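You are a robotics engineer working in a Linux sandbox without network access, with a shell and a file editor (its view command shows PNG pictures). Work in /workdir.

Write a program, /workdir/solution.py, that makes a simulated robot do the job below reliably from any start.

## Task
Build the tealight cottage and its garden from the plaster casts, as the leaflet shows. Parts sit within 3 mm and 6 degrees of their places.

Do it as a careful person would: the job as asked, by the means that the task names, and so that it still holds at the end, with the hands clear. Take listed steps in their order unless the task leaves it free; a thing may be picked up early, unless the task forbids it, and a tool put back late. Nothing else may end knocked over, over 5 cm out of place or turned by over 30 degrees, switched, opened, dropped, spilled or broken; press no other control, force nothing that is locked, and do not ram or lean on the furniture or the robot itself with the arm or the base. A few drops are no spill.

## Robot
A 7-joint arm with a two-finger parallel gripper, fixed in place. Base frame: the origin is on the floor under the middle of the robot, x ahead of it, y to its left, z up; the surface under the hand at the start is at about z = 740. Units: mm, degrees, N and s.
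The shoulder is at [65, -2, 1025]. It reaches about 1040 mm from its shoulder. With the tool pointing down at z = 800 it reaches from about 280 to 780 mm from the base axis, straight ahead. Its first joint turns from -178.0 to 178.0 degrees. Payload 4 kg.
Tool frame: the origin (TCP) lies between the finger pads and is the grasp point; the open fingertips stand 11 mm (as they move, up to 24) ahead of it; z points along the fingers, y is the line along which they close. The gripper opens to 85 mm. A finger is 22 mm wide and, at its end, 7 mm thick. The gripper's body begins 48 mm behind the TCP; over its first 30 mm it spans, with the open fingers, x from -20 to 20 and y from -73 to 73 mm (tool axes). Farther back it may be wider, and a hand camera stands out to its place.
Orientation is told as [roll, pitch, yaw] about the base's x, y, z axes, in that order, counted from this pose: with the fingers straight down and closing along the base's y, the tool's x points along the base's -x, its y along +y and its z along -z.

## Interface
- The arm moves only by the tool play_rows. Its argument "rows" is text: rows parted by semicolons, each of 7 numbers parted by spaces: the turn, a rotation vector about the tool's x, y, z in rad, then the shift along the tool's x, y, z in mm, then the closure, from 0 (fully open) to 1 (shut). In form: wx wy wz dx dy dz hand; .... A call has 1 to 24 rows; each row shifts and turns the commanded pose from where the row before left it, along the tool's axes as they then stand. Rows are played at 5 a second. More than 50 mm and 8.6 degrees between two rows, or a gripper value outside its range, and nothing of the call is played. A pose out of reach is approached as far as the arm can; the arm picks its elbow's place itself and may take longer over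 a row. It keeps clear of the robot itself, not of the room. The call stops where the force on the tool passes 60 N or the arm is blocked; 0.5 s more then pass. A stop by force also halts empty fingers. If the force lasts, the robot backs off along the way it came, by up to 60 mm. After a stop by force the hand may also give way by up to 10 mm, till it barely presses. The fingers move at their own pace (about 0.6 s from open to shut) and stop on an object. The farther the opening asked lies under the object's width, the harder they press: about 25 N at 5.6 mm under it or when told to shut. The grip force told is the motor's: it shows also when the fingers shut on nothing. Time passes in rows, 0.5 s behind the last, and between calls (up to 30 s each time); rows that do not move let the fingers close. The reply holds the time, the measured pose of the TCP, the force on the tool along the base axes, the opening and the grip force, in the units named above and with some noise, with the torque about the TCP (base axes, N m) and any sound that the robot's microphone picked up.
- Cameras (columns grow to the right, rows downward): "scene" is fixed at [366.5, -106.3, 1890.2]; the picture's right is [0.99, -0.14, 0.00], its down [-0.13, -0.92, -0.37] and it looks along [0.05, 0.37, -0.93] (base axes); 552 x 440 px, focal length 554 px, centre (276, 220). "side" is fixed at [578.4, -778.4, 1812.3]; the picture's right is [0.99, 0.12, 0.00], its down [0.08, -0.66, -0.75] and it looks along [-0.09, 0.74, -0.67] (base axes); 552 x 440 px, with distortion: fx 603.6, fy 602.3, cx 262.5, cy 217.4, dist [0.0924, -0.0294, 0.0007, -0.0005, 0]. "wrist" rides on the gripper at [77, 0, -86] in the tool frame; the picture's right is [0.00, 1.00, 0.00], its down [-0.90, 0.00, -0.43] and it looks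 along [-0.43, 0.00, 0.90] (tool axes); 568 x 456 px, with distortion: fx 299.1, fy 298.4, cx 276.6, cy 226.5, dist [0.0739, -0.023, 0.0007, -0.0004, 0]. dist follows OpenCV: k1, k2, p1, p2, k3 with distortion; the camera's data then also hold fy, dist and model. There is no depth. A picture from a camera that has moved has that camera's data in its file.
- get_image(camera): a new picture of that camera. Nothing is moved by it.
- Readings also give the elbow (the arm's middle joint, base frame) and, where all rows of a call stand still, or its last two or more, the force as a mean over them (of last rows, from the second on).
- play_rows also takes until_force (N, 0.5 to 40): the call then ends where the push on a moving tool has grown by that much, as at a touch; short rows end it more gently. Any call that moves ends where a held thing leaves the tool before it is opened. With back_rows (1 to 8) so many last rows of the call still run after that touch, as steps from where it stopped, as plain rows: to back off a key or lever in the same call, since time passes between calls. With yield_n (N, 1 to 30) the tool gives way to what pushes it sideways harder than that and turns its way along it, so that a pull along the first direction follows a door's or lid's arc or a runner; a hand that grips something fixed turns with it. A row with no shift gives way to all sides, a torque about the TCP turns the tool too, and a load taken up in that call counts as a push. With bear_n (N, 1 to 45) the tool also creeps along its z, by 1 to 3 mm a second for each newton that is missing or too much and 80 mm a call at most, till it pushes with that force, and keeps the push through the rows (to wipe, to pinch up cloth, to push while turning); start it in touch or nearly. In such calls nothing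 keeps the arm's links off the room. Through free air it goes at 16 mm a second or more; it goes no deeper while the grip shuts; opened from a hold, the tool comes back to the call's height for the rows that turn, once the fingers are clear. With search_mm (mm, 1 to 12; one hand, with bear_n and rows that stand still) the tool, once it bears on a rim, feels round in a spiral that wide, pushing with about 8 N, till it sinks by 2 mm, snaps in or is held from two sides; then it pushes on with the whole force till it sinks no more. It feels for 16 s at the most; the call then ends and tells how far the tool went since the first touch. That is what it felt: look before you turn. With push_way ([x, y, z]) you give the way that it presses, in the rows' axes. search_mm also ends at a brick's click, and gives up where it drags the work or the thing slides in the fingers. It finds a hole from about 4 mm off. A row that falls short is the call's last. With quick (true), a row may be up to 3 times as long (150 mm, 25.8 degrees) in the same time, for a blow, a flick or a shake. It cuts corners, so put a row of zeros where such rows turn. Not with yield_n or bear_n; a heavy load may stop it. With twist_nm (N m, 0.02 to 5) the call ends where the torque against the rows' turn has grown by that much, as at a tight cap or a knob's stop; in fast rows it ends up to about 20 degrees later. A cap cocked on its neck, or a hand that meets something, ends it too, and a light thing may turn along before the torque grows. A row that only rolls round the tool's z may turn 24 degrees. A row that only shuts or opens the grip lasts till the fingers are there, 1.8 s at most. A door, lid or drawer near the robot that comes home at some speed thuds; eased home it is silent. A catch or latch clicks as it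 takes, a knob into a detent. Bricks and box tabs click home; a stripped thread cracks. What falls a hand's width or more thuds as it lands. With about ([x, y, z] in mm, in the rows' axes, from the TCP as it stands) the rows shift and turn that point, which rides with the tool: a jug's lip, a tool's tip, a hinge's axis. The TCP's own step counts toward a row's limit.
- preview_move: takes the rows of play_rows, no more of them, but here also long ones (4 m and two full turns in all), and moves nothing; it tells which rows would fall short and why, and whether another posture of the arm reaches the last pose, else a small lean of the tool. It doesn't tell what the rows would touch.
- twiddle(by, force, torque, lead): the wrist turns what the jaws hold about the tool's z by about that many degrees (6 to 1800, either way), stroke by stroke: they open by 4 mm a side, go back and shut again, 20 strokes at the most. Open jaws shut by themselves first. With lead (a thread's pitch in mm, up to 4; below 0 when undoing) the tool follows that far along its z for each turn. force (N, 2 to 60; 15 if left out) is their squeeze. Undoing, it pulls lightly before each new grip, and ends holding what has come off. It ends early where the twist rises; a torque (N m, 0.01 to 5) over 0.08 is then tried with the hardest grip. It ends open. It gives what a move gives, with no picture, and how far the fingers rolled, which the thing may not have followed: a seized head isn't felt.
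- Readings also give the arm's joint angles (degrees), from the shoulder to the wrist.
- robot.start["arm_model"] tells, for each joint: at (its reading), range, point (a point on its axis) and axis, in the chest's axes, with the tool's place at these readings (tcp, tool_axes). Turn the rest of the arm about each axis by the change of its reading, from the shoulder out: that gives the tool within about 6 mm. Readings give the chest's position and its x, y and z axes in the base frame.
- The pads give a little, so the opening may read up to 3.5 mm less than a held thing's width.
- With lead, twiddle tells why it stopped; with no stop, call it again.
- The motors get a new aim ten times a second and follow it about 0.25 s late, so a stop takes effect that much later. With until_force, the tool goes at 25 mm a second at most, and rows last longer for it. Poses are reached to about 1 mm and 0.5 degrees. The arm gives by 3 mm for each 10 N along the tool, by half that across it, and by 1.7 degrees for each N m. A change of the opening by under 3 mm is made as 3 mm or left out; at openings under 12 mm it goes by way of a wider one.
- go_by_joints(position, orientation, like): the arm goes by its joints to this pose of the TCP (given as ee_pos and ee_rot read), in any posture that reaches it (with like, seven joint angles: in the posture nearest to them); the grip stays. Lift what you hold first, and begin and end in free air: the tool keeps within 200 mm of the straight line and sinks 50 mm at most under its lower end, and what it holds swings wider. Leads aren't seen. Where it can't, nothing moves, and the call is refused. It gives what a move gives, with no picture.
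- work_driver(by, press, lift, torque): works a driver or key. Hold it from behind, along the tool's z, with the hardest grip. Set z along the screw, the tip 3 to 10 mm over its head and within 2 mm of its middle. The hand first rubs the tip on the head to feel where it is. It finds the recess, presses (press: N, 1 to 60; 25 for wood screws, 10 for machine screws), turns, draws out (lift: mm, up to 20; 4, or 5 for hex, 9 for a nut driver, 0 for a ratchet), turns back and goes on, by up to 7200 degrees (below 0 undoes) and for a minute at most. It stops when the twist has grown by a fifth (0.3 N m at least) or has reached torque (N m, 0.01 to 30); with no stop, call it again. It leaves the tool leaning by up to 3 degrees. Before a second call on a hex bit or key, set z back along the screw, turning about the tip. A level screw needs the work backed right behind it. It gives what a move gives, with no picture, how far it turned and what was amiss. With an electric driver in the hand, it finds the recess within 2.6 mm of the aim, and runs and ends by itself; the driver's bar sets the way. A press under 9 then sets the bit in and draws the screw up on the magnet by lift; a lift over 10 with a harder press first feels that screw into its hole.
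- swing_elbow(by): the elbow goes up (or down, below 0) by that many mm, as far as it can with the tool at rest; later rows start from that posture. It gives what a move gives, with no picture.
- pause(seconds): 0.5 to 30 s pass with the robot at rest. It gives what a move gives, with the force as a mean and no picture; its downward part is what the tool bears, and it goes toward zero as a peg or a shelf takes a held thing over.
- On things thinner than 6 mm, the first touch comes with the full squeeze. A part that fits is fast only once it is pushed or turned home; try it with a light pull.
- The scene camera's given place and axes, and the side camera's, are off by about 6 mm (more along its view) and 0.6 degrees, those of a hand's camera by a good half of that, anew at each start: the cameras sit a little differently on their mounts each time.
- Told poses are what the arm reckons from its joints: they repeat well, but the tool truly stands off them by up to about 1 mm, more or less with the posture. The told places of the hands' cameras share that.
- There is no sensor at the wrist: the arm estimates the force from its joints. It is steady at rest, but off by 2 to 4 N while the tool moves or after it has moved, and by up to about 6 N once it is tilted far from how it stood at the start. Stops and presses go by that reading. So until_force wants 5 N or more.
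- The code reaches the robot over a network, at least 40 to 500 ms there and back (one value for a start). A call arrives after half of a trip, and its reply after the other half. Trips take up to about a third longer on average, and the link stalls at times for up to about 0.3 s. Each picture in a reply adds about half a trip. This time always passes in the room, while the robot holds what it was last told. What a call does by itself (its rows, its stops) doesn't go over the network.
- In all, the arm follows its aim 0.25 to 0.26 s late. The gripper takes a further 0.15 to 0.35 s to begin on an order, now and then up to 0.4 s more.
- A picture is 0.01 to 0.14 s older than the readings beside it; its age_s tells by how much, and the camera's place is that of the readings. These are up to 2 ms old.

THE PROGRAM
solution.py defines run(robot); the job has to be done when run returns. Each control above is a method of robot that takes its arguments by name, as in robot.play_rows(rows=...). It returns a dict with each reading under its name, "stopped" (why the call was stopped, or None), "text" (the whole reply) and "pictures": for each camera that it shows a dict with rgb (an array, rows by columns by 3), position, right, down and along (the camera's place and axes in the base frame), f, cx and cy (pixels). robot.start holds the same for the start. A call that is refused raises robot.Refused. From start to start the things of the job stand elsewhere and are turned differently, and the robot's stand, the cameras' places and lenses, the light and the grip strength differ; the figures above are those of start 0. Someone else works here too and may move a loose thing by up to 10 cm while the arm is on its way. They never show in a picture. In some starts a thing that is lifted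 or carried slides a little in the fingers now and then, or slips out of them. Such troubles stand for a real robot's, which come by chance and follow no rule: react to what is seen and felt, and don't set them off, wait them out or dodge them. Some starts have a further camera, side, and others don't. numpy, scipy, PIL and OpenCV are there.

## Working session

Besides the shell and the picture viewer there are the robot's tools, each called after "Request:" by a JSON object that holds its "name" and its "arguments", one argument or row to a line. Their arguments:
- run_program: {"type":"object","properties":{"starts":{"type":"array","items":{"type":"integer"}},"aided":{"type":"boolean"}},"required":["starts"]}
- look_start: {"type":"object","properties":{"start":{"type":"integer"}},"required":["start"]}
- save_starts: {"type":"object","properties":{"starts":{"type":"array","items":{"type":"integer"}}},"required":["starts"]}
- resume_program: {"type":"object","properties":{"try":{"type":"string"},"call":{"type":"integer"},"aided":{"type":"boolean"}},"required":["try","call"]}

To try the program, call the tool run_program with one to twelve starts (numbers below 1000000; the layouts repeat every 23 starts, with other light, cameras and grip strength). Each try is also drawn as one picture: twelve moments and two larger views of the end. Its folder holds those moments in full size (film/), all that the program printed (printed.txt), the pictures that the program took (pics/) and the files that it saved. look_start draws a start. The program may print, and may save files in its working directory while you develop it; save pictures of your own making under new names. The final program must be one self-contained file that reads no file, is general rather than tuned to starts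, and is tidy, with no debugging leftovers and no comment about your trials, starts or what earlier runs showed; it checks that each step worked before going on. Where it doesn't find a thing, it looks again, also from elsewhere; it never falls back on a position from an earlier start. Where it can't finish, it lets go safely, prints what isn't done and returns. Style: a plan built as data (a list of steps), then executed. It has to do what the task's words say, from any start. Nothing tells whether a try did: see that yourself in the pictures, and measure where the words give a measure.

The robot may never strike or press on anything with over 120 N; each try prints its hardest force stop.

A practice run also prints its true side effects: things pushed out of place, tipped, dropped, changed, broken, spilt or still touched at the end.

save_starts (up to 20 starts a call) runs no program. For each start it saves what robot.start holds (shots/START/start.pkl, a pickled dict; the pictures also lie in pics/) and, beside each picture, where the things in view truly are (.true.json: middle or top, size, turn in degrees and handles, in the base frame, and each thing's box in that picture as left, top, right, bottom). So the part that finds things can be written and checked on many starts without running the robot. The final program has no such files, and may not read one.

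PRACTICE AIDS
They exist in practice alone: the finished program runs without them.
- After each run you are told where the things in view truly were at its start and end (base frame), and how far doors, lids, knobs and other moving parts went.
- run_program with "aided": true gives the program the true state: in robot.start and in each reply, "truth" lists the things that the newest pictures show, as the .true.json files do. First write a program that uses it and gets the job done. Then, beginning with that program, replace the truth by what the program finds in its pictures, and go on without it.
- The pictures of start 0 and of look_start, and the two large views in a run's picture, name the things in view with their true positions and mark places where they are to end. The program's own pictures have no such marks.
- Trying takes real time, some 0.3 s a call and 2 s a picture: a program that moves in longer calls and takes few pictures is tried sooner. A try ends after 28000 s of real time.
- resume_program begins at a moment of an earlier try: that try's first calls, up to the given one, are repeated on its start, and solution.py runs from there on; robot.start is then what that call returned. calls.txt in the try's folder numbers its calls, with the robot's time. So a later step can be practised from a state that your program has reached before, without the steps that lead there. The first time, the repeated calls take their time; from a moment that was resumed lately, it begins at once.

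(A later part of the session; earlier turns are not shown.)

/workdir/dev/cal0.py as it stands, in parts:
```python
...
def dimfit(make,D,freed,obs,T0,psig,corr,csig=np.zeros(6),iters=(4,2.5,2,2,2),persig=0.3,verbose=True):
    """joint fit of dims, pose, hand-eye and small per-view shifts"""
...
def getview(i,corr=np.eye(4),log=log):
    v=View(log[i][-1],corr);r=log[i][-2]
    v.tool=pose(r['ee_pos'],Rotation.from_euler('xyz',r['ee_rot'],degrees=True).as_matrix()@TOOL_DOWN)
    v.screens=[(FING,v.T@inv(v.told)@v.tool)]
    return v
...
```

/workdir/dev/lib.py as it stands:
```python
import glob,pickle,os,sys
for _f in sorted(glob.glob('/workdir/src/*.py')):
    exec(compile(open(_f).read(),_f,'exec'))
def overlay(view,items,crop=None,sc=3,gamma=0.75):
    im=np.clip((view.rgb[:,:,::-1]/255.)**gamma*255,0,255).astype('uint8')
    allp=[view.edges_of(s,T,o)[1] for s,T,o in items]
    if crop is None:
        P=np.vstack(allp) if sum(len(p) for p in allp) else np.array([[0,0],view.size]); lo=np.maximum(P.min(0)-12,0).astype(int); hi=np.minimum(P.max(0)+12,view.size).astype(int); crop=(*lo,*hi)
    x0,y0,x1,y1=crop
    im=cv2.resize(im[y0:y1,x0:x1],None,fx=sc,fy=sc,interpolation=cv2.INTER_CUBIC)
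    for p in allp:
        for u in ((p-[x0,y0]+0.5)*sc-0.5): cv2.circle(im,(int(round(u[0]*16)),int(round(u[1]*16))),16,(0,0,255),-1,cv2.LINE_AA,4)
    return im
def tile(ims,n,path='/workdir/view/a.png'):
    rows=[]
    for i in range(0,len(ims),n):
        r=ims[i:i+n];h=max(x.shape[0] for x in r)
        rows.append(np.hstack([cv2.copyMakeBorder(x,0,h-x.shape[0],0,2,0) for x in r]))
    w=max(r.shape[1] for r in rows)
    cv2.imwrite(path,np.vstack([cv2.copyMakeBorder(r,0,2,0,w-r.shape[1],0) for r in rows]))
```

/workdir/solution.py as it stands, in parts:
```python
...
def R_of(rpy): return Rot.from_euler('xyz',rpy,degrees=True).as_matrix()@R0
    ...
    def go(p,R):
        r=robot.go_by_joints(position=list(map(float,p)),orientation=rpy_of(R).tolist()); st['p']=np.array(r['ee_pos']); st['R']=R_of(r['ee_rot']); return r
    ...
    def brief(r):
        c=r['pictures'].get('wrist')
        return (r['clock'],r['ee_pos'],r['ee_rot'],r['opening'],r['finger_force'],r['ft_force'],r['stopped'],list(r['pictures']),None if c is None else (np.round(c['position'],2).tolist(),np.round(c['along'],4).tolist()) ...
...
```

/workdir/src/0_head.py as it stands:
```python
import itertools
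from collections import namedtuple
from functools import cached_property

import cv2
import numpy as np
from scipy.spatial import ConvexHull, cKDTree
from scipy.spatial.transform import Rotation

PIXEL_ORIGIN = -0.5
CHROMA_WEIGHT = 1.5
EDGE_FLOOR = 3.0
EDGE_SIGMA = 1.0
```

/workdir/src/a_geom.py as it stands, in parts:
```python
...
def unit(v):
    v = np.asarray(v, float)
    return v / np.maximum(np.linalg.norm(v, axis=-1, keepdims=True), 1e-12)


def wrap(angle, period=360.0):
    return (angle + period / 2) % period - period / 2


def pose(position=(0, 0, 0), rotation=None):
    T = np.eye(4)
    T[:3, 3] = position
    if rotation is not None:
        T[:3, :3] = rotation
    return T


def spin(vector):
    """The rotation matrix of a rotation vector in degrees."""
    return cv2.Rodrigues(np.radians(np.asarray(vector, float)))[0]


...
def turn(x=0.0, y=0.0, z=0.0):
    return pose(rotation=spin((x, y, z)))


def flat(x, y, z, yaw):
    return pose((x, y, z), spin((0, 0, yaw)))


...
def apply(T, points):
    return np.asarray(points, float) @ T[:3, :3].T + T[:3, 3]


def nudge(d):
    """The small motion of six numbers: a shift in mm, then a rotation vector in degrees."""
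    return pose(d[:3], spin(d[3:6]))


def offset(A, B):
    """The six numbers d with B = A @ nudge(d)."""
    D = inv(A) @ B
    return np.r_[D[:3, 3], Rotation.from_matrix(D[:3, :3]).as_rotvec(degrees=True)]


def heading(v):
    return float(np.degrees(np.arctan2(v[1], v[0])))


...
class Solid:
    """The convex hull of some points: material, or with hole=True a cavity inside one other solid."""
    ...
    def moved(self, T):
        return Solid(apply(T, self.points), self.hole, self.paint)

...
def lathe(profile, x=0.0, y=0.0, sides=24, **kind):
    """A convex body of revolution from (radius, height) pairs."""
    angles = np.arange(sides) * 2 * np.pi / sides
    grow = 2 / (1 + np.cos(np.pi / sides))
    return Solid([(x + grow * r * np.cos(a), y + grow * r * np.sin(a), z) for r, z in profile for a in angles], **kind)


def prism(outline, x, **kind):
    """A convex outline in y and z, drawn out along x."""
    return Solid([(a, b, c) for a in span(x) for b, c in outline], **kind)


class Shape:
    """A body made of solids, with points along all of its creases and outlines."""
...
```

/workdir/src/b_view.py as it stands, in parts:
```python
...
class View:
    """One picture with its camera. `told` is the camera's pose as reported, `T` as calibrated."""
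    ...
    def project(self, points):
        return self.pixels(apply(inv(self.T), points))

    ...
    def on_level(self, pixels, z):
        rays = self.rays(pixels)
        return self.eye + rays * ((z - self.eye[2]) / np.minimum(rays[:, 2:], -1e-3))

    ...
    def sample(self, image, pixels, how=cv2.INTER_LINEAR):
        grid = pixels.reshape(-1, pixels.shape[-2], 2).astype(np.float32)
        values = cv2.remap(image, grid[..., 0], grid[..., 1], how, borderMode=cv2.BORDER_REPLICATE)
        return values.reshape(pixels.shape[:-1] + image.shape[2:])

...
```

View /workdir/view/b.png

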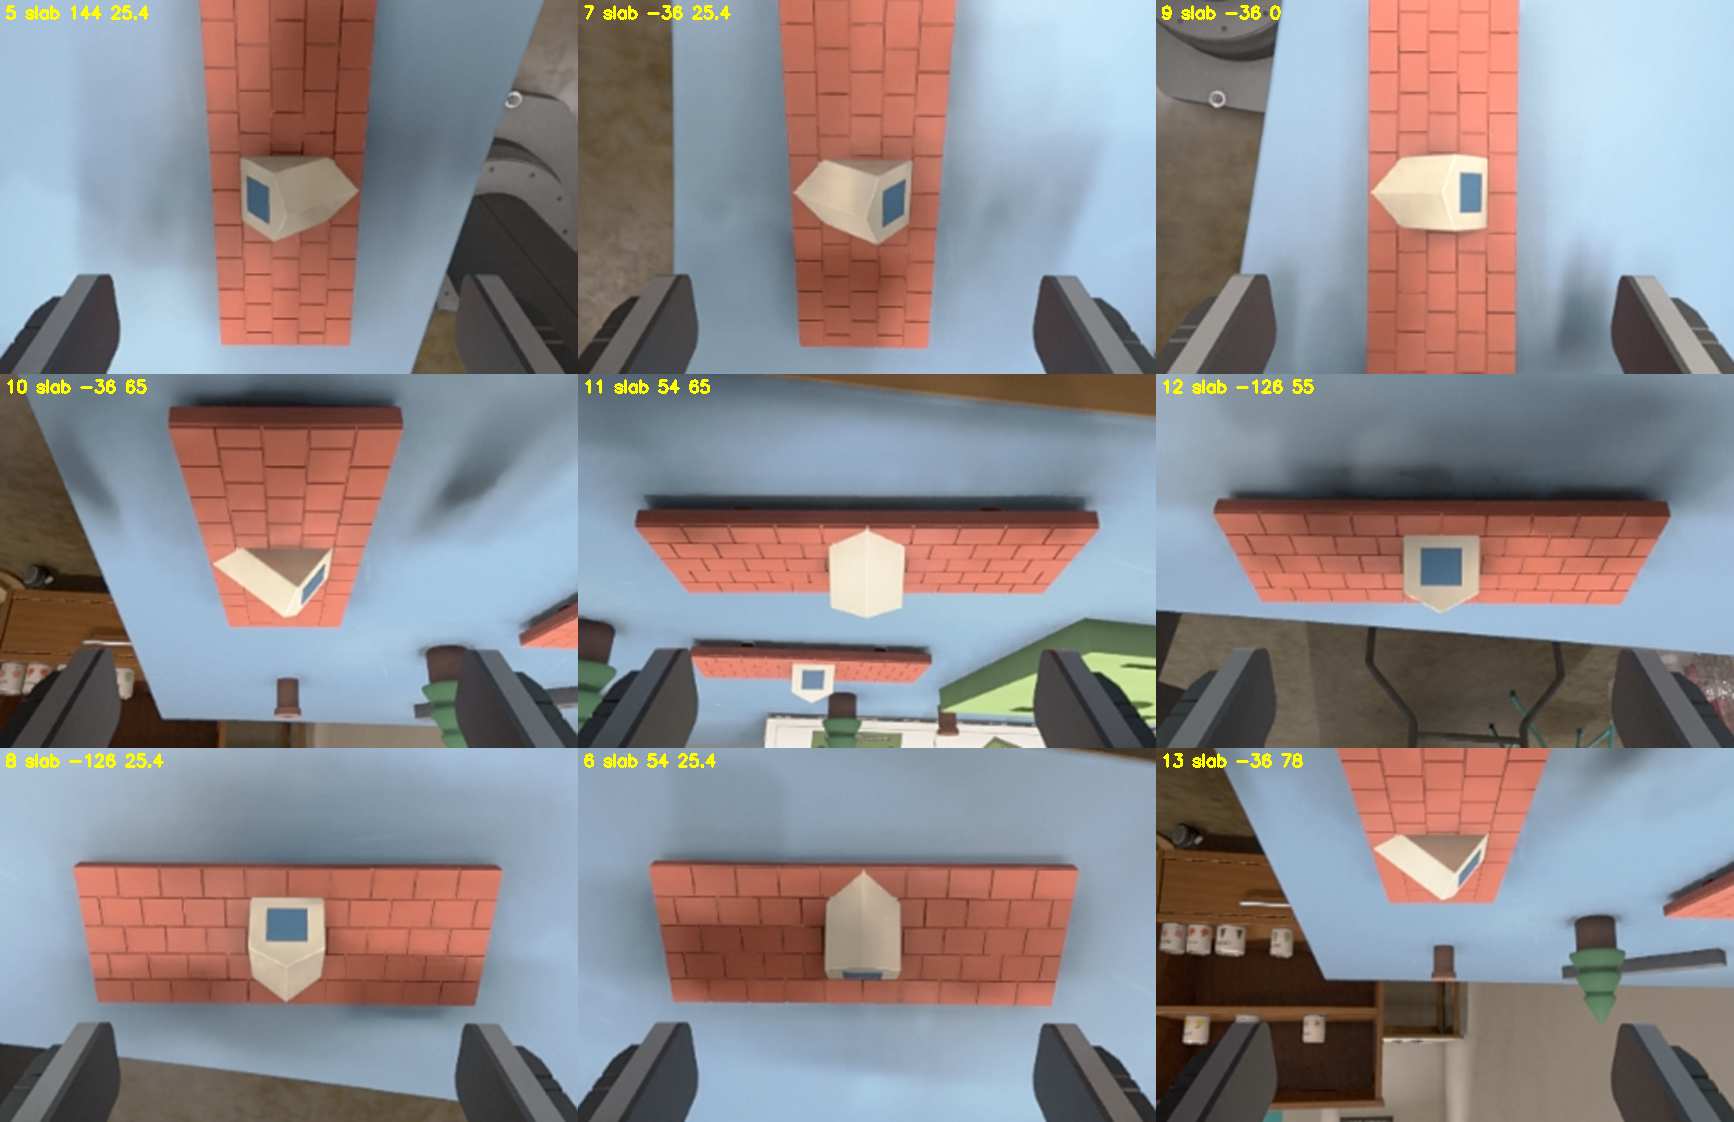

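View /workdir/view/a.png

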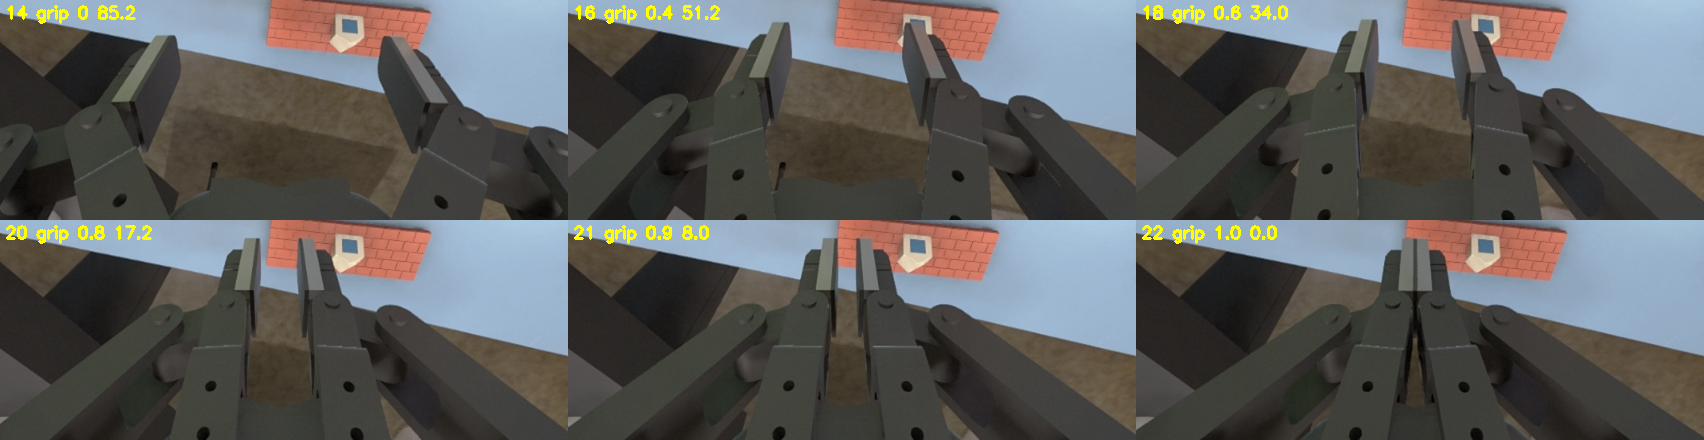

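```bash
cd /workdir; cat > dev/cal3.py <<'E'
exec(open('/workdir/dev/cal0.py').read().split("if __name__")[0])
log=pickle.load(open('runs/005_start4/log.pkl','rb'))
D=dict(L=200,W=162,px=48,y0=-9,y1=55,s=18.6,sd=8.8,fr=11.5,fd=7.8,fx=78,fy=-33,gx=44,gl=57,gy=-67,gw=7.8,gd=7.8,tr=19.6,td=5.8,ty=23)
obs=[getview(i,log=log) for i in range(5)]
D1,T,corr,x=dimfit(base,D,[],obs,flat(465,303,740,-52),[5,5,0,0,0,2],np.eye(4),[4,4,4,.5,.5,.5],iters=(12,10,8,6,4,3),verbose=False)
D1,T,corr,x=dimfit(base,D,[k for k in D if k not in 'LW'],obs,T,[5,5,0,0,0,2],corr,[4,4,4,.5,.5,.5])
print(T[:3,3],heading(T[:3,0]),offset(np.eye(4),corr));pickle.dump(corr,open('dev/corr4.pkl','wb'))
def slab(d):
    t=d['t'];w=d['w']
    return Shape([box(d['l'],d['b'],(d['u'],t)),Solid([(s*w,y,z) for s in (-1,1) for y,z in ((d['y0'],t),(d['y1'],d['z1']),(d['y2'],t))]+[(0,d['y3'],d['z3']),(0,d['y4'],t)])],step=1.5)
D=dict(l=124,b=46,u=3,t=8,w=11,y0=-13,y1=-4,z1=20,y2=13,y3=0,z3=27,y4=22)
obs=[getview(i,corr,log) for i in range(5,14)]
D1,T,_,x=dimfit(slab,D,[],obs,flat(499,56,740,144),[5,5,0,0,0,3],corr,iters=(6,4),verbose=False)
D1,T,_,x=dimfit(slab,D,list(D),obs,T,[5,5,0,0,0,3],corr,iters=(6,6,4,3,2,2));print(T[:3,3],heading(T[:3,0]))
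ims=[overlay(obs[i],[(slab(D1),T,[])],sc=2.5) for i in (5,6)]
v=obs[6];print(apply(inv(T),v.on_level([(110+(736-578)/1.7,110+(507-374)/1.7),(110+(752-578)/1.7,110+(507-374)/1.7),(110+(980-578)/1.7,110+(509-374)/1.7),(110+(996-578)/1.7,110+(509-374)/1.7)],740)))
MOUNT=pose((76.6,0,-86.4),np.array([[0,1,0],[-0.9025,0,-0.4307],[-0.4307,0,0.9025]]).T)
for i in range(14,22):
    o=log[i][2];tip=11+np.sqrt(57.15**2-(o/2-4.9)**2)-43.2
    def pads(d): return Shape([box(d['w'],(s*d['o']/2,s*(d['o']/2+d['t'])),(d['tip']-d['l'],d['tip'])) for s in (-1,1)],step=1.5)
    v=View(log[i][-1],corr)
    D=dict(w=22,o=o,t=7,tip=tip,l=37.5)
    D1,T,_,x=dimfit(pads,D,['o','t','tip','l'],[v],v.told@inv(MOUNT),[0,2,0,0,0,0],corr,iters=(5,4,3,2,2),persig=0.001,verbose=False)
    print(o,round(tip,1),{k:round(float(a),1) for k,a in D1.items()},x[:3])
    if i in (14,19): ims.append(overlay(v,[(pads(D1),T,[])],sc=2.5))
tile(ims,2)
E
time python3 dev/cal3.py
```

```text
support 0.9885235243142504 rms 0.14311754965886164
px=47.99(0.02) y0=-9.11(0.04) y1=54.94(0.04) s=18.53(0.03) sd=8.67(0.07) fr=11.48(0.03) fd=7.73(0.11) fx=77.96(0.04) fy=-33.05(0.04) gx=43.99(0.04) gl=56.91(0.08) gy=-67.01(0.02) gw=7.71(0.04) gd=7.67(0.08) tr=19.57(0.03) td=5.67(0.11) ty=22.94(0.05)
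pose [0.   0.08 0.   0.   0.   0.  ] he [-0.02  0.03  0.04  0.    0.   -0.  ]
[465.55 303.07 740.  ] -51.80272818090152 [-0.5   0.59 -6.82 -0.13 -0.32 -0.02]
support 0.9620077497293299 rms 0.22193119394961378
l=123.37(0.12) b=46.01(0.05) u=3.96(0.15) t=9.55(0.15) w=10.94(0.02) y0=-13.96(0.04) y1=-3.34(0.07) z1=22.32(0.16) y2=12.53(0.08) y3=0.24(0.08) z3=27.00(0.16) y4=22.19(0.08)
pose [ 0.03 -0.01  0.    0.    0.   -0.01] he [0. 0. 0. 0. 0. 0.]
[498.65  56.14 740.  ] 143.5599610622374
[[-37.1   17.7    0.  ]
 [-32.57  17.77   0.  ]
 [ 32.6   17.12   0.  ]
 [ 37.15  17.12   0.  ]]
85.2 10.8 {'w': 22.0, 'o': 84.9, 't': 6.6, 'tip': 10.9, 'l': 37.2} [ 0.   -0.18  0.  ]
68.0 17.0 {'w': 22.0, 'o': 68.0, 't': 6.6, 'tip': 16.8, 'l': 37.2} [ 0.   -0.17  0.  ]
51.2 21.1 {'w': 22.0, 'o': 51.0, 't': 6.6, 'tip': 20.4, 'l': 36.9} [ 0.   -0.16  0.  ]
42.0 22.6 {'w': 22.0, 'o': 42.0, 't': 6.6, 'tip': 22.1, 'l': 37.2} [ 0.   -0.16  0.  ]
34.0 23.7 {'w': 22.0, 'o': 34.0, 't': 6.6, 'tip': 23.0, 'l': 37.2} [ 0.   -0.15  0.  ]
25.2 24.4 {'w': 22.0, 'o': 25.1, 't': 6.6, 'tip': 23.9, 'l': 37.4} [ 0.   -0.15  0.  ]
17.2 24.8 {'w': 22.0, 'o': 17.1, 't': 6.6, 'tip': 25.9, 'l': 39.0} [ 0.   -0.15  0.  ]
8.0 24.9 {'w': 22.0, 'o': 8.2, 't': 6.5, 'tip': 27.1, 'l': 40.2} [ 0.   -0.14  0.  ]
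real	0m12.767s
user	0m13.820s
sys	0m0.954s
```

View /workdir/view/a.png

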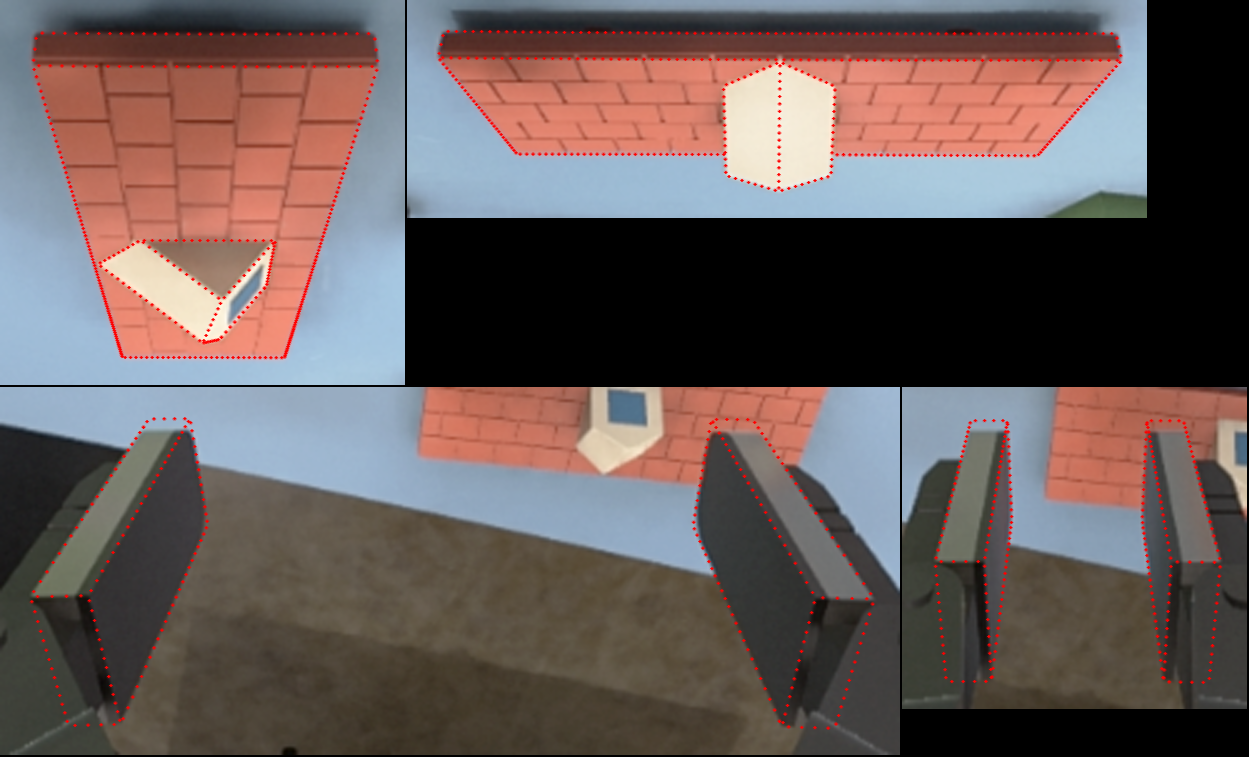

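```bash
cd /workdir; python3 - <<'E'
src=open('solution.py').read()
head=src.split("    def brief(r):")[0]
body='''
    out=[]
    def rows(L,c=0.8,**k):
        r=robot.play_rows(rows=';'.join('0 0 0 %f %f %f %f'%(*d,c) for d in L),**k); return np.r_[r['ee_pos'],r['ee_rot'][:2],wrapd(r['ee_rot'][2]),r['ft_force'][2]]
    wrapd=lambda a:a
    Z=(0,0,0)
    np.set_printoptions(precision=1,suppress=True,linewidth=200)
    for P,yaw in (([520,300,900],-180),([420,130,900],-90)):
        go(P,R_of([0,0,yaw]));R=R_of([0,0,yaw]);P=np.array(P,float)
        def rel(a): return np.r_[R.T@(a[:3]-P),a[3:5],a[6]]
        print('same',np.array([rel(rows([(0,0,-4),Z,(0,0,2),(0,0,2),Z])) for i in range(8)]).T)
        print('step x 0.15',np.array([rel(rows([(0.15,0,-4),Z,(0,0,2),(0,0,2),Z])) for i in range(10)]).T[:3])
        rows([(-1.5,0,-4),Z,(0,0,2),(0,0,2),Z])
        print('step y 0.15',np.array([rel(rows([(0,0.15,-4),Z,(0,0,2),(0,0,2),Z])) for i in range(10)]).T[:3])
        rows([(0,-1.5,-4),Z,(0,0,2),(0,0,2),Z])
        print('circle',np.array([rel(rows([(0,0,-4),(2,2,0),(-2,-2,0),Z,(0,0,2),(0,0,2),Z])) for i in range(6)]).T[:3])
        print('descend',np.array([rel(rows([(0,0,0.75),(0,0,0.75)])) for i in range(12)]).T)
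    sc=robot.start['pictures']['scene']
    c=np.array(sc['position'])+np.array(sc['along'])*420
    print(c)
    al=np.array(sc['along']);rt=np.array(sc['right']);dn=np.array(sc['down'])
    for k,(z,y,cl) in enumerate(((rt,al,0.8),(rt,dn,0.8),(rt,-dn,0.8),(rt,-dn,0.0),(rt,-dn,0.35))):
        R=np.array([np.cross(y,z),y,z]).T
        try:
            go(c+z*130,R);rows([Z,Z,Z],cl)
            r=robot.pause(seconds=0.5)
            log.append(('hand',k,0,{k:v for k,v in r.items() if k!='pictures'},robot.get_image(camera='scene')['pictures']['scene']))
        except robot.Refused as e: print(k,e)
    pickle.dump(log,open('log.pkl','wb'))
'''
open('solution.py','w').write(head+body)
E
```

```text
(no output)
```

Request:
{"name": "run_program", "arguments": {
  "starts": [4]
}}

```text
start 4: the program ran to its end; ended at 193 s after 118 calls; force stops 0; side effects: none; picture: runs/006_start4/film.png
truly, at the start (base frame, mm): garden base middle [465.0, 303.0, 748.0], turned -52.0 degrees; battery tealight middle [806.0, 150.0, 757.0], turned -179.0 degrees; corner post middle [244.0, 695.0, 776.0], turned -8.0 degrees; corner post middle [187.0, 514.0, 776.0], turned -107.0 degrees; corner post middle [368.0, 215.0, 776.0], turned -104.0 degrees; corner post middle [479.0, 517.0, 776.0], turned 118.0 degrees; picket fence middle [231.0, 370.0, 764.0], turned -47.0 degrees; picket fence middle [260.0, 397.0, 764.0], turned -47.0 degrees; side wall middle [290.0, 425.0, 776.0], turned -47.0 degrees; side wall middle [319.0, 452.0, 776.0], turned -47.0 degrees; door wall middle [348.0, 479.0, 776.0], turned -47.0 degrees; window wall middle [378.0, 506.0, 776.0], turned -47.0 degrees; cottage gable middle [258.0, 596.0, 770.0], turned 143.0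 degrees; roof slab middle [499.0, 56.0, 754.0], turned 144.0 degrees; chimney pot middle [665.0, -63.0, 752.0], turned 149.0 degrees; potted fir middle [661.0, 251.0, 769.0], turned -31.0 degrees
truly, at the end (base frame, mm): garden base middle [465.0, 303.0, 748.0], turned -52.0 degrees; battery tealight middle [806.0, 150.0, 757.0], turned -179.0 degrees; corner post middle [244.0, 695.0, 776.0], turned -8.0 degrees; corner post middle [187.0, 514.0, 776.0], turned -107.0 degrees; corner post middle [368.0, 215.0, 776.0], turned -104.0 degrees; corner post middle [479.0, 517.0, 776.0], turned 118.0 degrees; picket fence middle [231.0, 370.0, 764.0], turned -47.0 degrees; picket fence middle [260.0, 397.0, 764.0], turned -47.0 degrees; side wall middle [290.0, 425.0, 776.0], turned -47.0 degrees; side wall middle [319.0, 452.0, 776.0], turned -47.0 degrees; door wall middle [348.0, 479.0, 776.0], turned -47.0 degrees; window wall middle [378.0, 506.0, 776.0], turned -47.0 degrees; cottage gable middle [258.0, 596.0, 770.0], turned 143.0 degrees; roof slab middle [499.0, 56.0, 754.0], turned 144.0 degrees; chimney pot middle [665.0, -63.0, 752.0], turned 149.0 degrees; potted fir middle [661.0, 251.0, 769.0], turned -31.0 degrees
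same [[-0.2 -0.2 -0.1  0.   0.  -0.2 -0.2  0. ]
 [ 0.4  0.1 -0.1 -0.2 -0.2 -0.  -0.   0. ]
 [ 0.  -0.3 -0.1  0.3  0.4  0.4  0.2 -0.2]
 [ 0.1  0.1  0.1  0.1  0.1  0.1  0.1  0.1]
 [-0.1 -0.1 -0.1 -0.1 -0.1 -0.1 -0.1 -0.1]
 [ 0.   1.   0.6 -0.3  0.1 -0.4 -0.2  0.4]]
step x 0.15 [[ 0.   0.1  0.2  0.1  0.5  0.4  0.5  0.9  0.9  0.8]
 [ 0.   0.1 -0.2  0.   0.  -0.1 -0.2  0.   0.1  0. ]
 [ 0.   0.1 -0.2  0.3  0.   0.3 -0.1 -0.1  0.3  0. ]]
step y 0.15 [[-0.3 -0.3 -0.4 -0.2 -0.1 -0.2 -0.  -0.6 -0.6 -0.4]
 [-0.  -0.   0.2  0.2  0.4  0.6  0.7  1.   0.9  0.7]
 [ 0.   0.4  0.2 -0.2  0.3  0.1 -0.2 -0.4  0.4 -0.4]]
circle [[-0.4 -0.3 -0.5 -0.6 -0.6 -0.4]
 [-0.4 -0.8 -0.6 -0.6 -0.4 -0.5]
 [-0.1  0.   0.1  0.1  0.4  0.3]]
descend [[-0.3 -0.5 -0.6 -0.5 -0.5 -0.7 -0.7 -0.5 -0.2 -0.4 -0.5 -0.5]
 [-0.6 -0.3 -0.2 -0.1 -0.2 -0.3 -0.2 -0.6 -0.1 -0.2 -0.2 -0.2]
 [ 1.6  3.5  4.4  6.6  7.7  9.8 10.7 13.  13.8 15.9 17.9 19. ]
 [ 0.1  0.1  0.1  0.1  0.1  0.1  0.1  0.1  0.1  0.1  0.1  0.1]
 [-0.1 -0.1 -0.1 -0.2 -0.1 -0.1 -0.1 -0.1 -0.1 -0.1 -0.1 -0.1]
 [ 1.9  1.1  1.9  1.   1.4  0.9  0.2  0.4  0.3  1.8  1.9  1.6]]
same [[-0.2  0.4 -0.5 -0.1 -0.1 -0.   0.   0.1]
 [ 0.3 -0.6  0.1 -0.1 -0.3  0.1 -0.1  0.2]
 [ 0.   0.4 -0.1  0.  -0.3  0.1 -0.1  0.3]
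 [ 0.   0.   0.   0.   0.   0.   0.   0. ]
 [-0.1 -0.1 -0.1 -0.1 -0.1 -0.1 -0.1 -0.1]
 [-0.8  0.   1.1  0.6  1.   0.6  2.  -0.7]]
step x 0.15 [[ 0.1  0.2  0.9  0.3  0.4  0.8  0.8  1.1  0.7  0.8]
 [ 0.1  0.3 -0.4 -0.2  0.2 -0.5  0.3  0.   0.1  0. ]
 [-0.2  0.3  0.   0.2 -0.3  0.5 -0.1  0.3  0.7  0.2]]
step y 0.15 [[-0.5 -0.6 -0.6 -0.6 -0.5 -0.4 -0.5 -0.4 -0.5 -0.4]
 [ 0.5  0.3  0.6  0.4  0.6  0.9  0.8  0.9  1.1  1.3]
 [-0.3  0.2 -0.1 -0.3  0.1 -0.3 -0.1  0.4 -0.1  0.4]]
circle [[-0.3 -0.4 -0.3 -0.6 -0.4 -0.6]
 [-0.8 -0.4 -0.5 -0.6 -0.6 -0.7]
 [ 0.5  0.1  0.4  0.1  0.3  0.2]]
descend [[-0.7 -0.5 -0.7 -0.5 -0.6 -0.6 -0.5 -0.6 -0.5 -0.3 -0.6 -0.6]
 [-0.7 -0.7 -0.5 -0.6 -0.7 -0.8 -0.5 -0.4 -0.1 -0.3 -0.5 -0.5]
 [ 1.8  3.   5.2  6.2  8.2  9.3 11.5 12.6 15.1 15.9 18.2 19.2]
 [ 0.   0.   0.   0.   0.   0.   0.   0.   0.   0.   0.   0. ]
 [-0.1 -0.1 -0.1 -0.1 -0.1 -0.1 -0.1 -0.1 -0.1 -0.1 -0.1 -0.1]
 [ 0.8  0.9  0.9  0.5  1.5  1.   1.5  1.   0.3  0.6  0.8  0.9]]
[ 331.6   89.8 1455.1]
```

```bash
cd /workdir; cat > dev/hand0.py <<'E'
exec(open('/workdir/dev/cal0.py').read().split("if __name__")[0])
log=pickle.load(open('runs/006_start4/log.pkl','rb'))
ims=[]
for i in range(len(log)):
    v=getview(i,log=log);v.screens=[];r=log[i][-2]
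    # rectify onto the tool plane that faces the camera
    e=apply(inv(v.tool),v.eye);ax=1 if abs(e[0])>abs(e[1]) else 0
    zz,aa=np.meshgrid(np.arange(-340,50,0.5),np.arange(-130,130,0.5));P=np.zeros(zz.shape+(3,));P[...,2]=zz;P[...,ax]=aa
    im=v.sample(v.rgb,v.project(apply(v.tool,P.reshape(-1,3))).reshape(zz.shape+(2,)),cv2.INTER_CUBIC)[:,:,::-1]
    im=np.clip((im/255.)**0.55*255,0,255).astype('uint8')
    for z in range(-300,50,50):
        for a in range(-100,130,50): cv2.drawMarker(im,((z+340)*2,(a+130)*2),(0,0,255),cv2.MARKER_CROSS,8)
    cv2.putText(im,'%s o=%s eye %s'%('xy'[ax],r['opening'],e.round()),(5,18),0,0.6,(0,255,255),2);ims.append(im)
tile([ims[i] for i in (0,1,2,3)],2)
E
python3 dev/hand0.py
```

```text
(no output)
```

View /workdir/view/a.png

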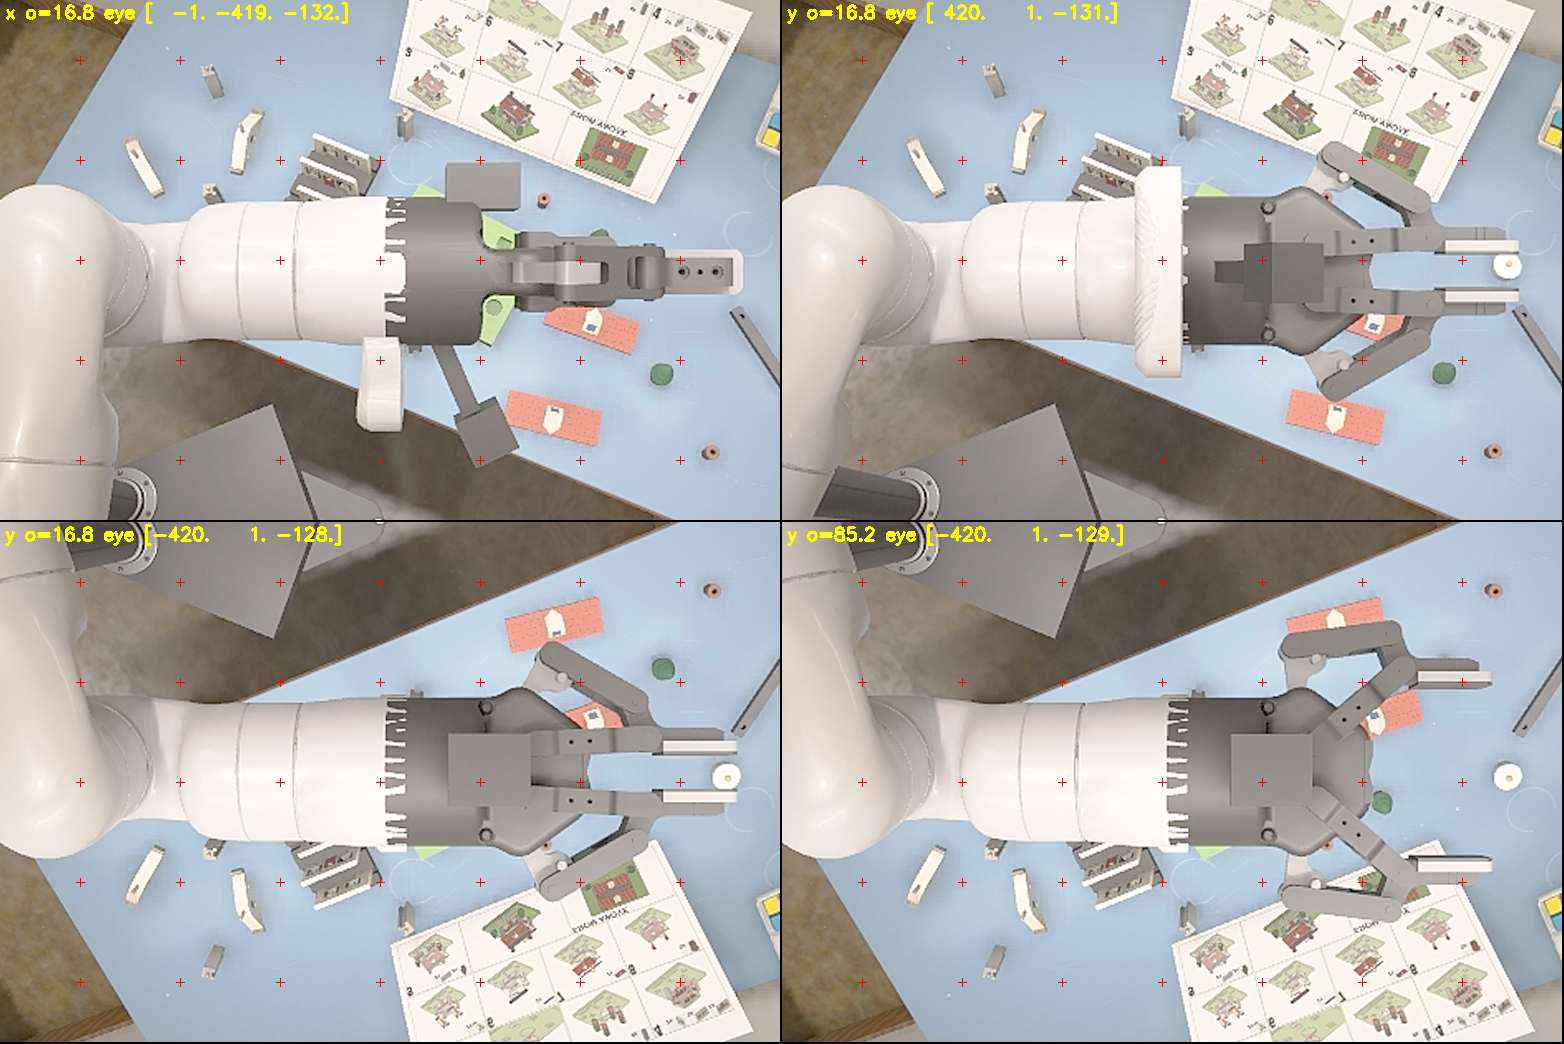

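```bash
cd /workdir; python3 - <<'E'
exec(open('/workdir/dev/lib.py').read())
X=[]
for i in range(40):
    s=pickle.load(open(f'shots/{i}/start.pkl','rb'));v=View(s['pictures']['wrist'])
    T=pose(s['ee_pos'],Rotation.from_euler('xyz',s['ee_rot'],degrees=True).as_matrix()@TOOL_DOWN)
    M=inv(T)@v.told;m=s['arm_model'];P=np.array(m['point'])
    X.append(np.r_[M[:3,3],M[0,2],M[1,2],M[0,0],P[0,:2],P[1,2]+s['chest position'][2],np.linalg.norm(P[3]-P[1]),np.linalg.norm(P[5]-P[3]),np.linalg.norm(m['tcp']-P[5])])
np.set_printoptions(precision=4,suppress=True,linewidth=150);X=np.array(X);print(X.mean(0));print(X.std(0))
E
cat > src/d_hand.py <<'E'
# ---------------------------------------------------------------- the hand and the arm

CAMERA_MOUNT = pose((76.6, 0, -86.4), spin((0, -25.5, 0)) @ spin((0, 0, 90)))
WIDEST = 85.0
PAD_WIDTH, PAD_LENGTH = 22.0, 37.3


def fingertips(opening):
    """How far the fingertips stand ahead of the TCP; the fingers swing on links."""
    return np.sqrt(57.5 ** 2 - (opening / 2 - 5.7) ** 2) - 33.2


def link(a, b, radius, width):
    """A bar between two pivots in y and z."""
    angles = np.arange(8) * np.pi / 4
    return prism([(y + radius * np.cos(t), z + radius * np.sin(t)) for y, z in (a, b) for t in angles], width)


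def pad_solids(opening):
    tip, edge = fingertips(opening), PAD_WIDTH / 2
    outline = [(edge, tip - PAD_LENGTH), (edge, tip - 3.6), (edge - 1.1, tip - 1.1), (edge - 3.6, tip)]
    return [Solid([(a * x, side * (opening / 2 + y), z) for x, z in outline for a in (-1, 1) for y in (0, 6.6)])
            for side in (-1, 1)]


@lru_cache(maxsize=None)
def hand_shape(opening):
    """The gripper at a whole-numbered opening, with its cameras and the wrist."""
    tip, y = fingertips(opening), opening / 2
    swing = 0.8 * (1 - opening / WIDEST)
    elbow = (30.6 + 31.5 * np.cos(swing) + 4.1 * np.sin(swing), -83.5 + 31.5 * np.sin(swing) - 4.1 * np.cos(swing))
    finger = [box(PAD_WIDTH, (y, y + 6.6), (tip - PAD_LENGTH, tip)),
              box(15, (y + 6.6, y + 13.5), (tip - 40, tip - 5)),
              link((y + 8, tip - 44.5), (y + 24, tip - 51), 6.5, 28),
              link((y + 25.5, tip - 51), elbow, 7.5, 26),
              link((y + 8, tip - 44.5), (13.2, -77.5), 6.5, 39)]
    body = [prism([(-16, -50), (16, -50), (-43, -85), (43, -85), (-38, -108), (38, -108)], 36),
            lathe([(38, -105), (39, -262)], sides=12), lathe([(60, -258), (60, -360)], sides=12),
            box((-55, -30), 36, (-125, -86)), box((30, 82), 94, (-170, -144)), box((35, 70), 12, (-130, -102)),
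            box(27, 27, (-28, -2)).moved(CAMERA_MOUNT)]
    return Shape(finger + [s.moved(turn(z=180)) for s in finger] + body, step=4.0)


@lru_cache(maxsize=None)
def finger_screen(opening):
    """The fingers, slightly enlarged, as they block the hand camera's view."""
    solids = hand_shape(opening).solids[:11]
    return Shape([Solid(s.points + 0.7 * np.sign(s.points - s.points.mean(0))) for s in solids])


class Trouble(Exception):
    """A step has gone wrong in a way that a fresh look and another attempt may mend."""


class Arm:
    """Moves the tool, and keeps the pose last commanded (`aim`) and the one last measured (`pose`)."""

    def __init__(self, robot):
        self.robot = robot
        model = robot.start["arm_model"]
        joints = np.array(model["point"]) + robot.start["chest position"]
        self.shoulder = np.r_[joints[0, :2], joints[1, 2]]
        self.upper, self.fore = np.linalg.norm(joints[3] - joints[1]), np.linalg.norm(joints[5] - joints[3])
        self.wrist = np.linalg.norm(np.subtract(model["tcp"], model["point"][5]))
        self.correction = np.eye(4)
        self.bias = np.zeros(3)
        self.closure = 0.0
        self.note(robot.start)
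        self.aim = self.pose

    def note(self, reply):
        rotation = Rotation.from_euler("xyz", reply["ee_rot"], degrees=True).as_matrix() @ TOOL_DOWN
        self.pose = pose(np.array(reply["ee_pos"]) + self.bias, rotation)
        self.opening = reply["opening"]
        self.force = np.array(reply["ft_force"])
        self.roll = reply["joint angles"][6]

    def look(self):
        """A picture from the hand; it also tells the tool's pose more finely than the readings do."""
        view = View(self.robot.get_image(camera="wrist")["pictures"]["wrist"], self.correction)
        view.tool, view.opening = view.told @ inv(CAMERA_MOUNT), self.opening
        view.screens = [(finger_screen(int(round(self.opening))), view.tool)]
        self.bias = self.bias + view.tool[:3, 3] - self.pose[:3, 3]
        self.pose = view.tool
        return view

    def posture(self, T):
        """With the elbow up: the stretch left in the arm, the wrist's bend and the last joint's roll."""
        T = np.asarray(T)
        z = T[..., :3, 2]
        span = T[..., :3, 3] - self.wrist * z - self.shoulder
        length = np.linalg.norm(span, axis=-1, keepdims=True)
        along = span / length
        above = unit(UP - along * along[..., 2:])
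        cosine = np.clip((self.fore ** 2 + length ** 2 - self.upper ** 2) / (2 * self.fore * length), -1, 1)
        forearm = along * cosine - above * np.sqrt(1 - cosine ** 2)
        hinge = unit(np.cross(forearm, z))
        bend = np.degrees(np.arccos(np.clip((forearm * z).sum(-1), -1, 1)))
        roll = np.degrees(np.arctan2((hinge * T[..., :3, 0]).sum(-1), -(hinge * T[..., :3, 1]).sum(-1)))
        return self.upper + self.fore - length[..., 0], bend, roll

    def strain(self, T):
        """How awkward poses are for the arm: 0 if easy, infinite if out of its reach."""
        slack, bend, roll = self.posture(T)
        radius = np.linalg.norm((np.asarray(T)[..., :3, 3] - self.wrist * np.asarray(T)[..., :3, 2] - self.shoulder)[..., :2], axis=-1)
        cost = (np.maximum(35 - slack, 0) / 30 + np.maximum(np.abs(roll) - 130, 0) / 30
                + np.maximum(bend - 100, 0) / 15 + np.maximum(30 - bend, 0) / 15)
        beyond = (slack < 7) | (slack > 475) | (radius < 130) | (bend > 113) | (bend < 10) | (np.abs(roll) > 168)
        return np.where(beyond, np.inf, cost)

    def polar(self, T, roll=None):
        """A pose as azimuth, radius, height, the tool's lean (two numbers) and its twist."""
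        v = T[:3, 3] - self.shoulder
        local = spin((0, 0, -heading(v))) @ T[:3, :3]
        tilt = unit(np.cross(-UP, local[:, 2])) * np.degrees(np.arccos(np.clip(-local[2, 2], -1, 1)))
        twist = heading((spin(-tilt) @ local)[:, 0])
        roll = float(self.posture(T)[2]) if roll is None else roll
        return np.array([heading(v), np.hypot(*v[:2]), T[2, 3], tilt[0], tilt[1], roll + wrap(twist - roll)])

    def from_polar(self, q):
        around = spin((0, 0, q[0]))
        return pose(np.r_[self.shoulder[:2] + q[1] * around[:2, 0], q[2]],
                    around @ spin((q[3], q[4], 0)) @ spin((0, 0, q[5] + 180)) @ TOOL_DOWN)

    def arc(self, start, goal, roll=None, pace=1.0):
        """Poses round the robot from one pose to another, which keep the last joint within its range."""
        a, b = self.polar(start, roll), self.polar(goal)
        d = b - a
        distance = np.linalg.norm([np.radians(d[0]) * max(a[1], b[1]), d[1], d[2]])
        angle = abs(d[0] + d[5]) + 2 * np.hypot(d[3], d[4]) + abs(d[0]) * np.radians(max(np.hypot(*a[3:5]), np.hypot(*b[3:5])))
        return [self.from_polar(a + d * t) for t in eased(max(distance / 45, angle / 7.8) / pace)]

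    def line(self, start, goal, step=25.0):
        d = offset(start, goal)
        return [start @ nudge(d * t) for t in eased(max(np.linalg.norm(d[:3]) / step, np.linalg.norm(d[3:]) / 6))]

    def rows(self, poses):
        steps = [offset(a, b) for a, b in zip([self.aim] + poses, poses)]
        return ";".join("%.6f %.6f %.6f %.3f %.3f %.3f %.4f" % (*np.radians(d[3:]), *d[:3], self.closure) for d in steps)

    def play(self, poses, rest=0, **options):
        """Runs through poses and stands still for some rows. Returns why the arm stopped early, if it did."""
        poses = list(poses) + [(list(poses) or [self.aim])[-1]] * rest
        calls = -(-len(poses) // 24)
        for chunk in np.array_split(np.arange(len(poses)), calls):
            part = [poses[i] for i in chunk]
            reply = self.robot.play_rows(rows=self.rows(part), **options)
            self.note(reply)
            self.aim = part[-1]
            miss = offset(self.aim, self.pose)
            astray = np.linalg.norm(miss[:3]) > 8 or np.linalg.norm(miss[3:]) > 3
            if reply["stopped"] or astray:
                self.aim = self.pose
                return reply["stopped"] or "fell short"
        return None

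    def jaws(self, opening):
        self.closure = float(np.clip(1 - opening / WIDEST, 0, 1))
        self.play([], rest=1)
        self.play([], rest=1)

    def by_joints(self, T):
        angles = Rotation.from_matrix(T[:3, :3] @ TOOL_DOWN).as_euler("xyz", degrees=True)
        reply = self.robot.go_by_joints(position=T[:3, 3].tolist(), orientation=angles.tolist())
        self.note(reply)
        self.aim = self.pose if reply["stopped"] else T


def eased(rows):
    """Shares of a way, row by row, that start and end softly; no step is longer than 1 / rows."""
    count = int(np.ceil(rows))
    steps = np.ones(max(count, 1)) if count < 2 else np.r_[0.3, 0.7, np.ones(count - 2), 0.65, 0.35, 0.1]
    return np.cumsum(steps) / steps.sum()
E
sed -i 's/from functools import cached_property/from functools import cached_property, lru_cache/' src/0_head.py
cat > dev/build.py <<'E'
import glob,sys
fs=sorted(glob.glob('/workdir/src/*.py'))
txt='\n\n'.join(open(f).read().rstrip()+'\n' for f in fs)
if len(sys.argv)>1: txt+='\n\n'+open(sys.argv[1]).read()
open('/workdir/solution.py','w').write(txt)
E
cat > dev/t_survey.py <<'E'
def run(robot):
    import pickle
    arm=Arm(robot);log=[]
    def snap(tag):
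        v=arm.look();log.append((tag,v.rgb,v.told,v.opening))
    def go(T):
        s=arm.play(arm.arc(arm.aim,T,arm.roll),rest=2)
        e=offset(T,arm.pose)
        if s or np.abs(e).max()>1.5 or abs(arm.posture(T)[2]-arm.roll)>25: print(s,e.round(1),np.round(arm.posture(T)),arm.roll)
    sc=View(robot.start['pictures']['scene'])
    im=cv2.blur(sc.rgb.astype(np.float32),(3,3));b=(im[...,2]-im[...,0])/(im[...,2]+im[...,0]+10)
    m=cv2.morphologyEx((b>0.08).astype('uint8'),cv2.MORPH_OPEN,np.ones((7,7)))
    hull=cv2.convexHull(sc.on_level(np.argwhere(m)[::7,::-1],740)[:,:2].astype('float32'))
    g=((im[...,1]>1.08*im[...,0])&(im[...,1]>1.25*im[...,2])&(im[...,1]>110)).astype('uint8')
    arm.play(arm.line(arm.aim,pose(np.r_[arm.aim[:2,3],1060],arm.aim[:3,:3])))
    for r,step,sg in ((350,30,-1),(640,20,1)):
        for az in np.arange(-120,160,step)[::sg]:
            T=arm.from_polar([az,r,1050,0,-25.5,0])
            c=(T@CAMERA_MOUNT)[:2,3]
            if cv2.pointPolygonTest(hull,tuple(map(float,c)),True)>-90:
                go(T);snap('survey')
    best=None
    for tag,rgb,told,o in log:
        im=cv2.blur(rgb.astype(np.float32),(3,3));g=((im[...,1]>1.04*im[...,0])&(im[...,1]>1.25*im[...,2])&(im[...,1]>80)).astype('uint8')
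        n,lab,st,ce=cv2.connectedComponentsWithStats(g)
        if n>1:
            k=1+st[1:,4].argmax()
            if best is None or st[k,4]>best[0]:
                v=View(robot.start['pictures']['wrist']);v.T=told;best=(st[k,4],v.on_level(ce[k],756)[0])
    c=best[1];d=c-arm.shoulder;az=heading(d);r=min(np.hypot(*d[:2]),640)
    go(arm.from_polar([az,r,1000,0,0,-135]))
    for tw in (-135,-45,45,135):
        go(arm.from_polar([az,r,870,0,0,tw]));snap('cal')
    go(arm.from_polar([az,r,870,0,-25,0]));snap('cal')
    go(arm.from_polar([az,r,1050,0,0,0]))
    pickle.dump((log,{k:v for k,v in robot.start['pictures']['wrist'].items() if k!='rgb'}),open('log.pkl','wb'))
E
python3 dev/build.py dev/t_survey.py
```

```text
[  76.7339   -0.0794  -86.4734   -0.4305    0.        0.       60.        0.     1024.7875  420.7726  314.4177  309.5028]
[0.2982 0.3523 0.2684 0.0007 0.0009 0.0009 0.     0.     0.0979 0.042  0.042  0.0156]
```

Request:
{"name": "run_program", "arguments": {
  "starts": [5]
}}

```text
start 5: the program ran to its end; ended at 62 s after 32 calls; force stops 0; side effects: none; picture: runs/007_start5/film.png
truly, at the start (base frame, mm): garden base middle [544.0, 471.0, 748.0], turned -36.0 degrees; battery tealight middle [758.0, 384.0, 757.0], turned 90.0 degrees; corner post middle [93.0, 611.0, 776.0], turned -170.0 degrees; corner post middle [297.0, 367.0, 776.0], turned 122.0 degrees; corner post middle [214.0, 571.0, 776.0], turned 39.0 degrees; corner post middle [116.0, 518.0, 776.0], turned -162.0 degrees; picket fence middle [272.0, 455.0, 764.0], turned -36.0 degrees; picket fence middle [295.0, 487.0, 764.0], turned -36.0 degrees; side wall middle [319.0, 520.0, 776.0], turned -36.0 degrees; side wall middle [343.0, 552.0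, 776.0], turned -36.0 degrees; door wall middle [366.0, 584.0, 776.0], turned -36.0 degrees; window wall middle [390.0, 617.0, 776.0], turned -36.0 degrees; cottage gable middle [189.0, 659.0, 770.0], turned -34.0 degrees; roof slab middle [592.0, 166.0, 754.0], turned 61.0 degrees; chimney pot middle [676.0, 21.0, 752.0], turned 71.0 degrees; potted fir middle [904.0, 287.0, 769.0], turned -36.0 degrees
truly, at the end (base frame, mm): garden base middle [544.0, 471.0, 748.0], turned -36.0 degrees; battery tealight middle [758.0, 384.0, 757.0], turned 90.0 degrees; corner post middle [93.0, 611.0, 776.0], turned -170.0 degrees; corner post middle [297.0, 367.0, 776.0], turned 122.0 degrees; corner post middle [214.0, 571.0, 776.0], turned 39.0 degrees; corner post middle [116.0, 518.0, 776.0], turned -162.0 degrees; picket fence middle [272.0, 455.0, 764.0], turned -36.0 degrees; picket fence middle [295.0, 487.0, 764.0], turned -36.0 degrees; side wall middle [319.0, 520.0, 776.0], turned -36.0 degrees; side wall middle [343.0, 552.0, 776.0], turned -36.0 degrees; door wall middle [366.0, 584.0, 776.0], turned -36.0 degrees; window wall middle [390.0, 617.0, 776.0], turned -36.0 degrees; cottage gable middle [189.0, 659.0, 770.0], turned -34.0 degrees; roof slab middle [592.0, 166.0, 754.0], turned 61.0 degrees; chimney pot middle [676.0, 21.0, 752.0], turned 71.0 degrees; potted fir middle [904.0, 287.0, 769.0], turned -36.0 degrees
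None [ 0.6  0.4 -0.4 -0.1 -0.2 -0. ] [361.  44.  -0.] 33.9
None [ 0.6  0.1  0.4  0.2  0.1 -0.1] [361.  44.  -0.] 25.5
None [ 0.4  1.5 -0.1 -0.3  0.1  0.1] [144.  52.  -0.] -20.6
None [ 0.3  0.7  0.3 -0.3 -0.   0.2] [144.  52.  -0.] -26.0
None [ 0.   0.8 -0.5 -0.2  0.1  0.3] [144.  52.  -0.] -27.9
None [-0.4 -1.4  0.8 -0.1 -0.   0.2] [ 77.  73. 135.] 109.1
None [-0.8  0.8  0.2  0.1 -0.2 -0.1] [211.  26.  -0.] -36.9
```

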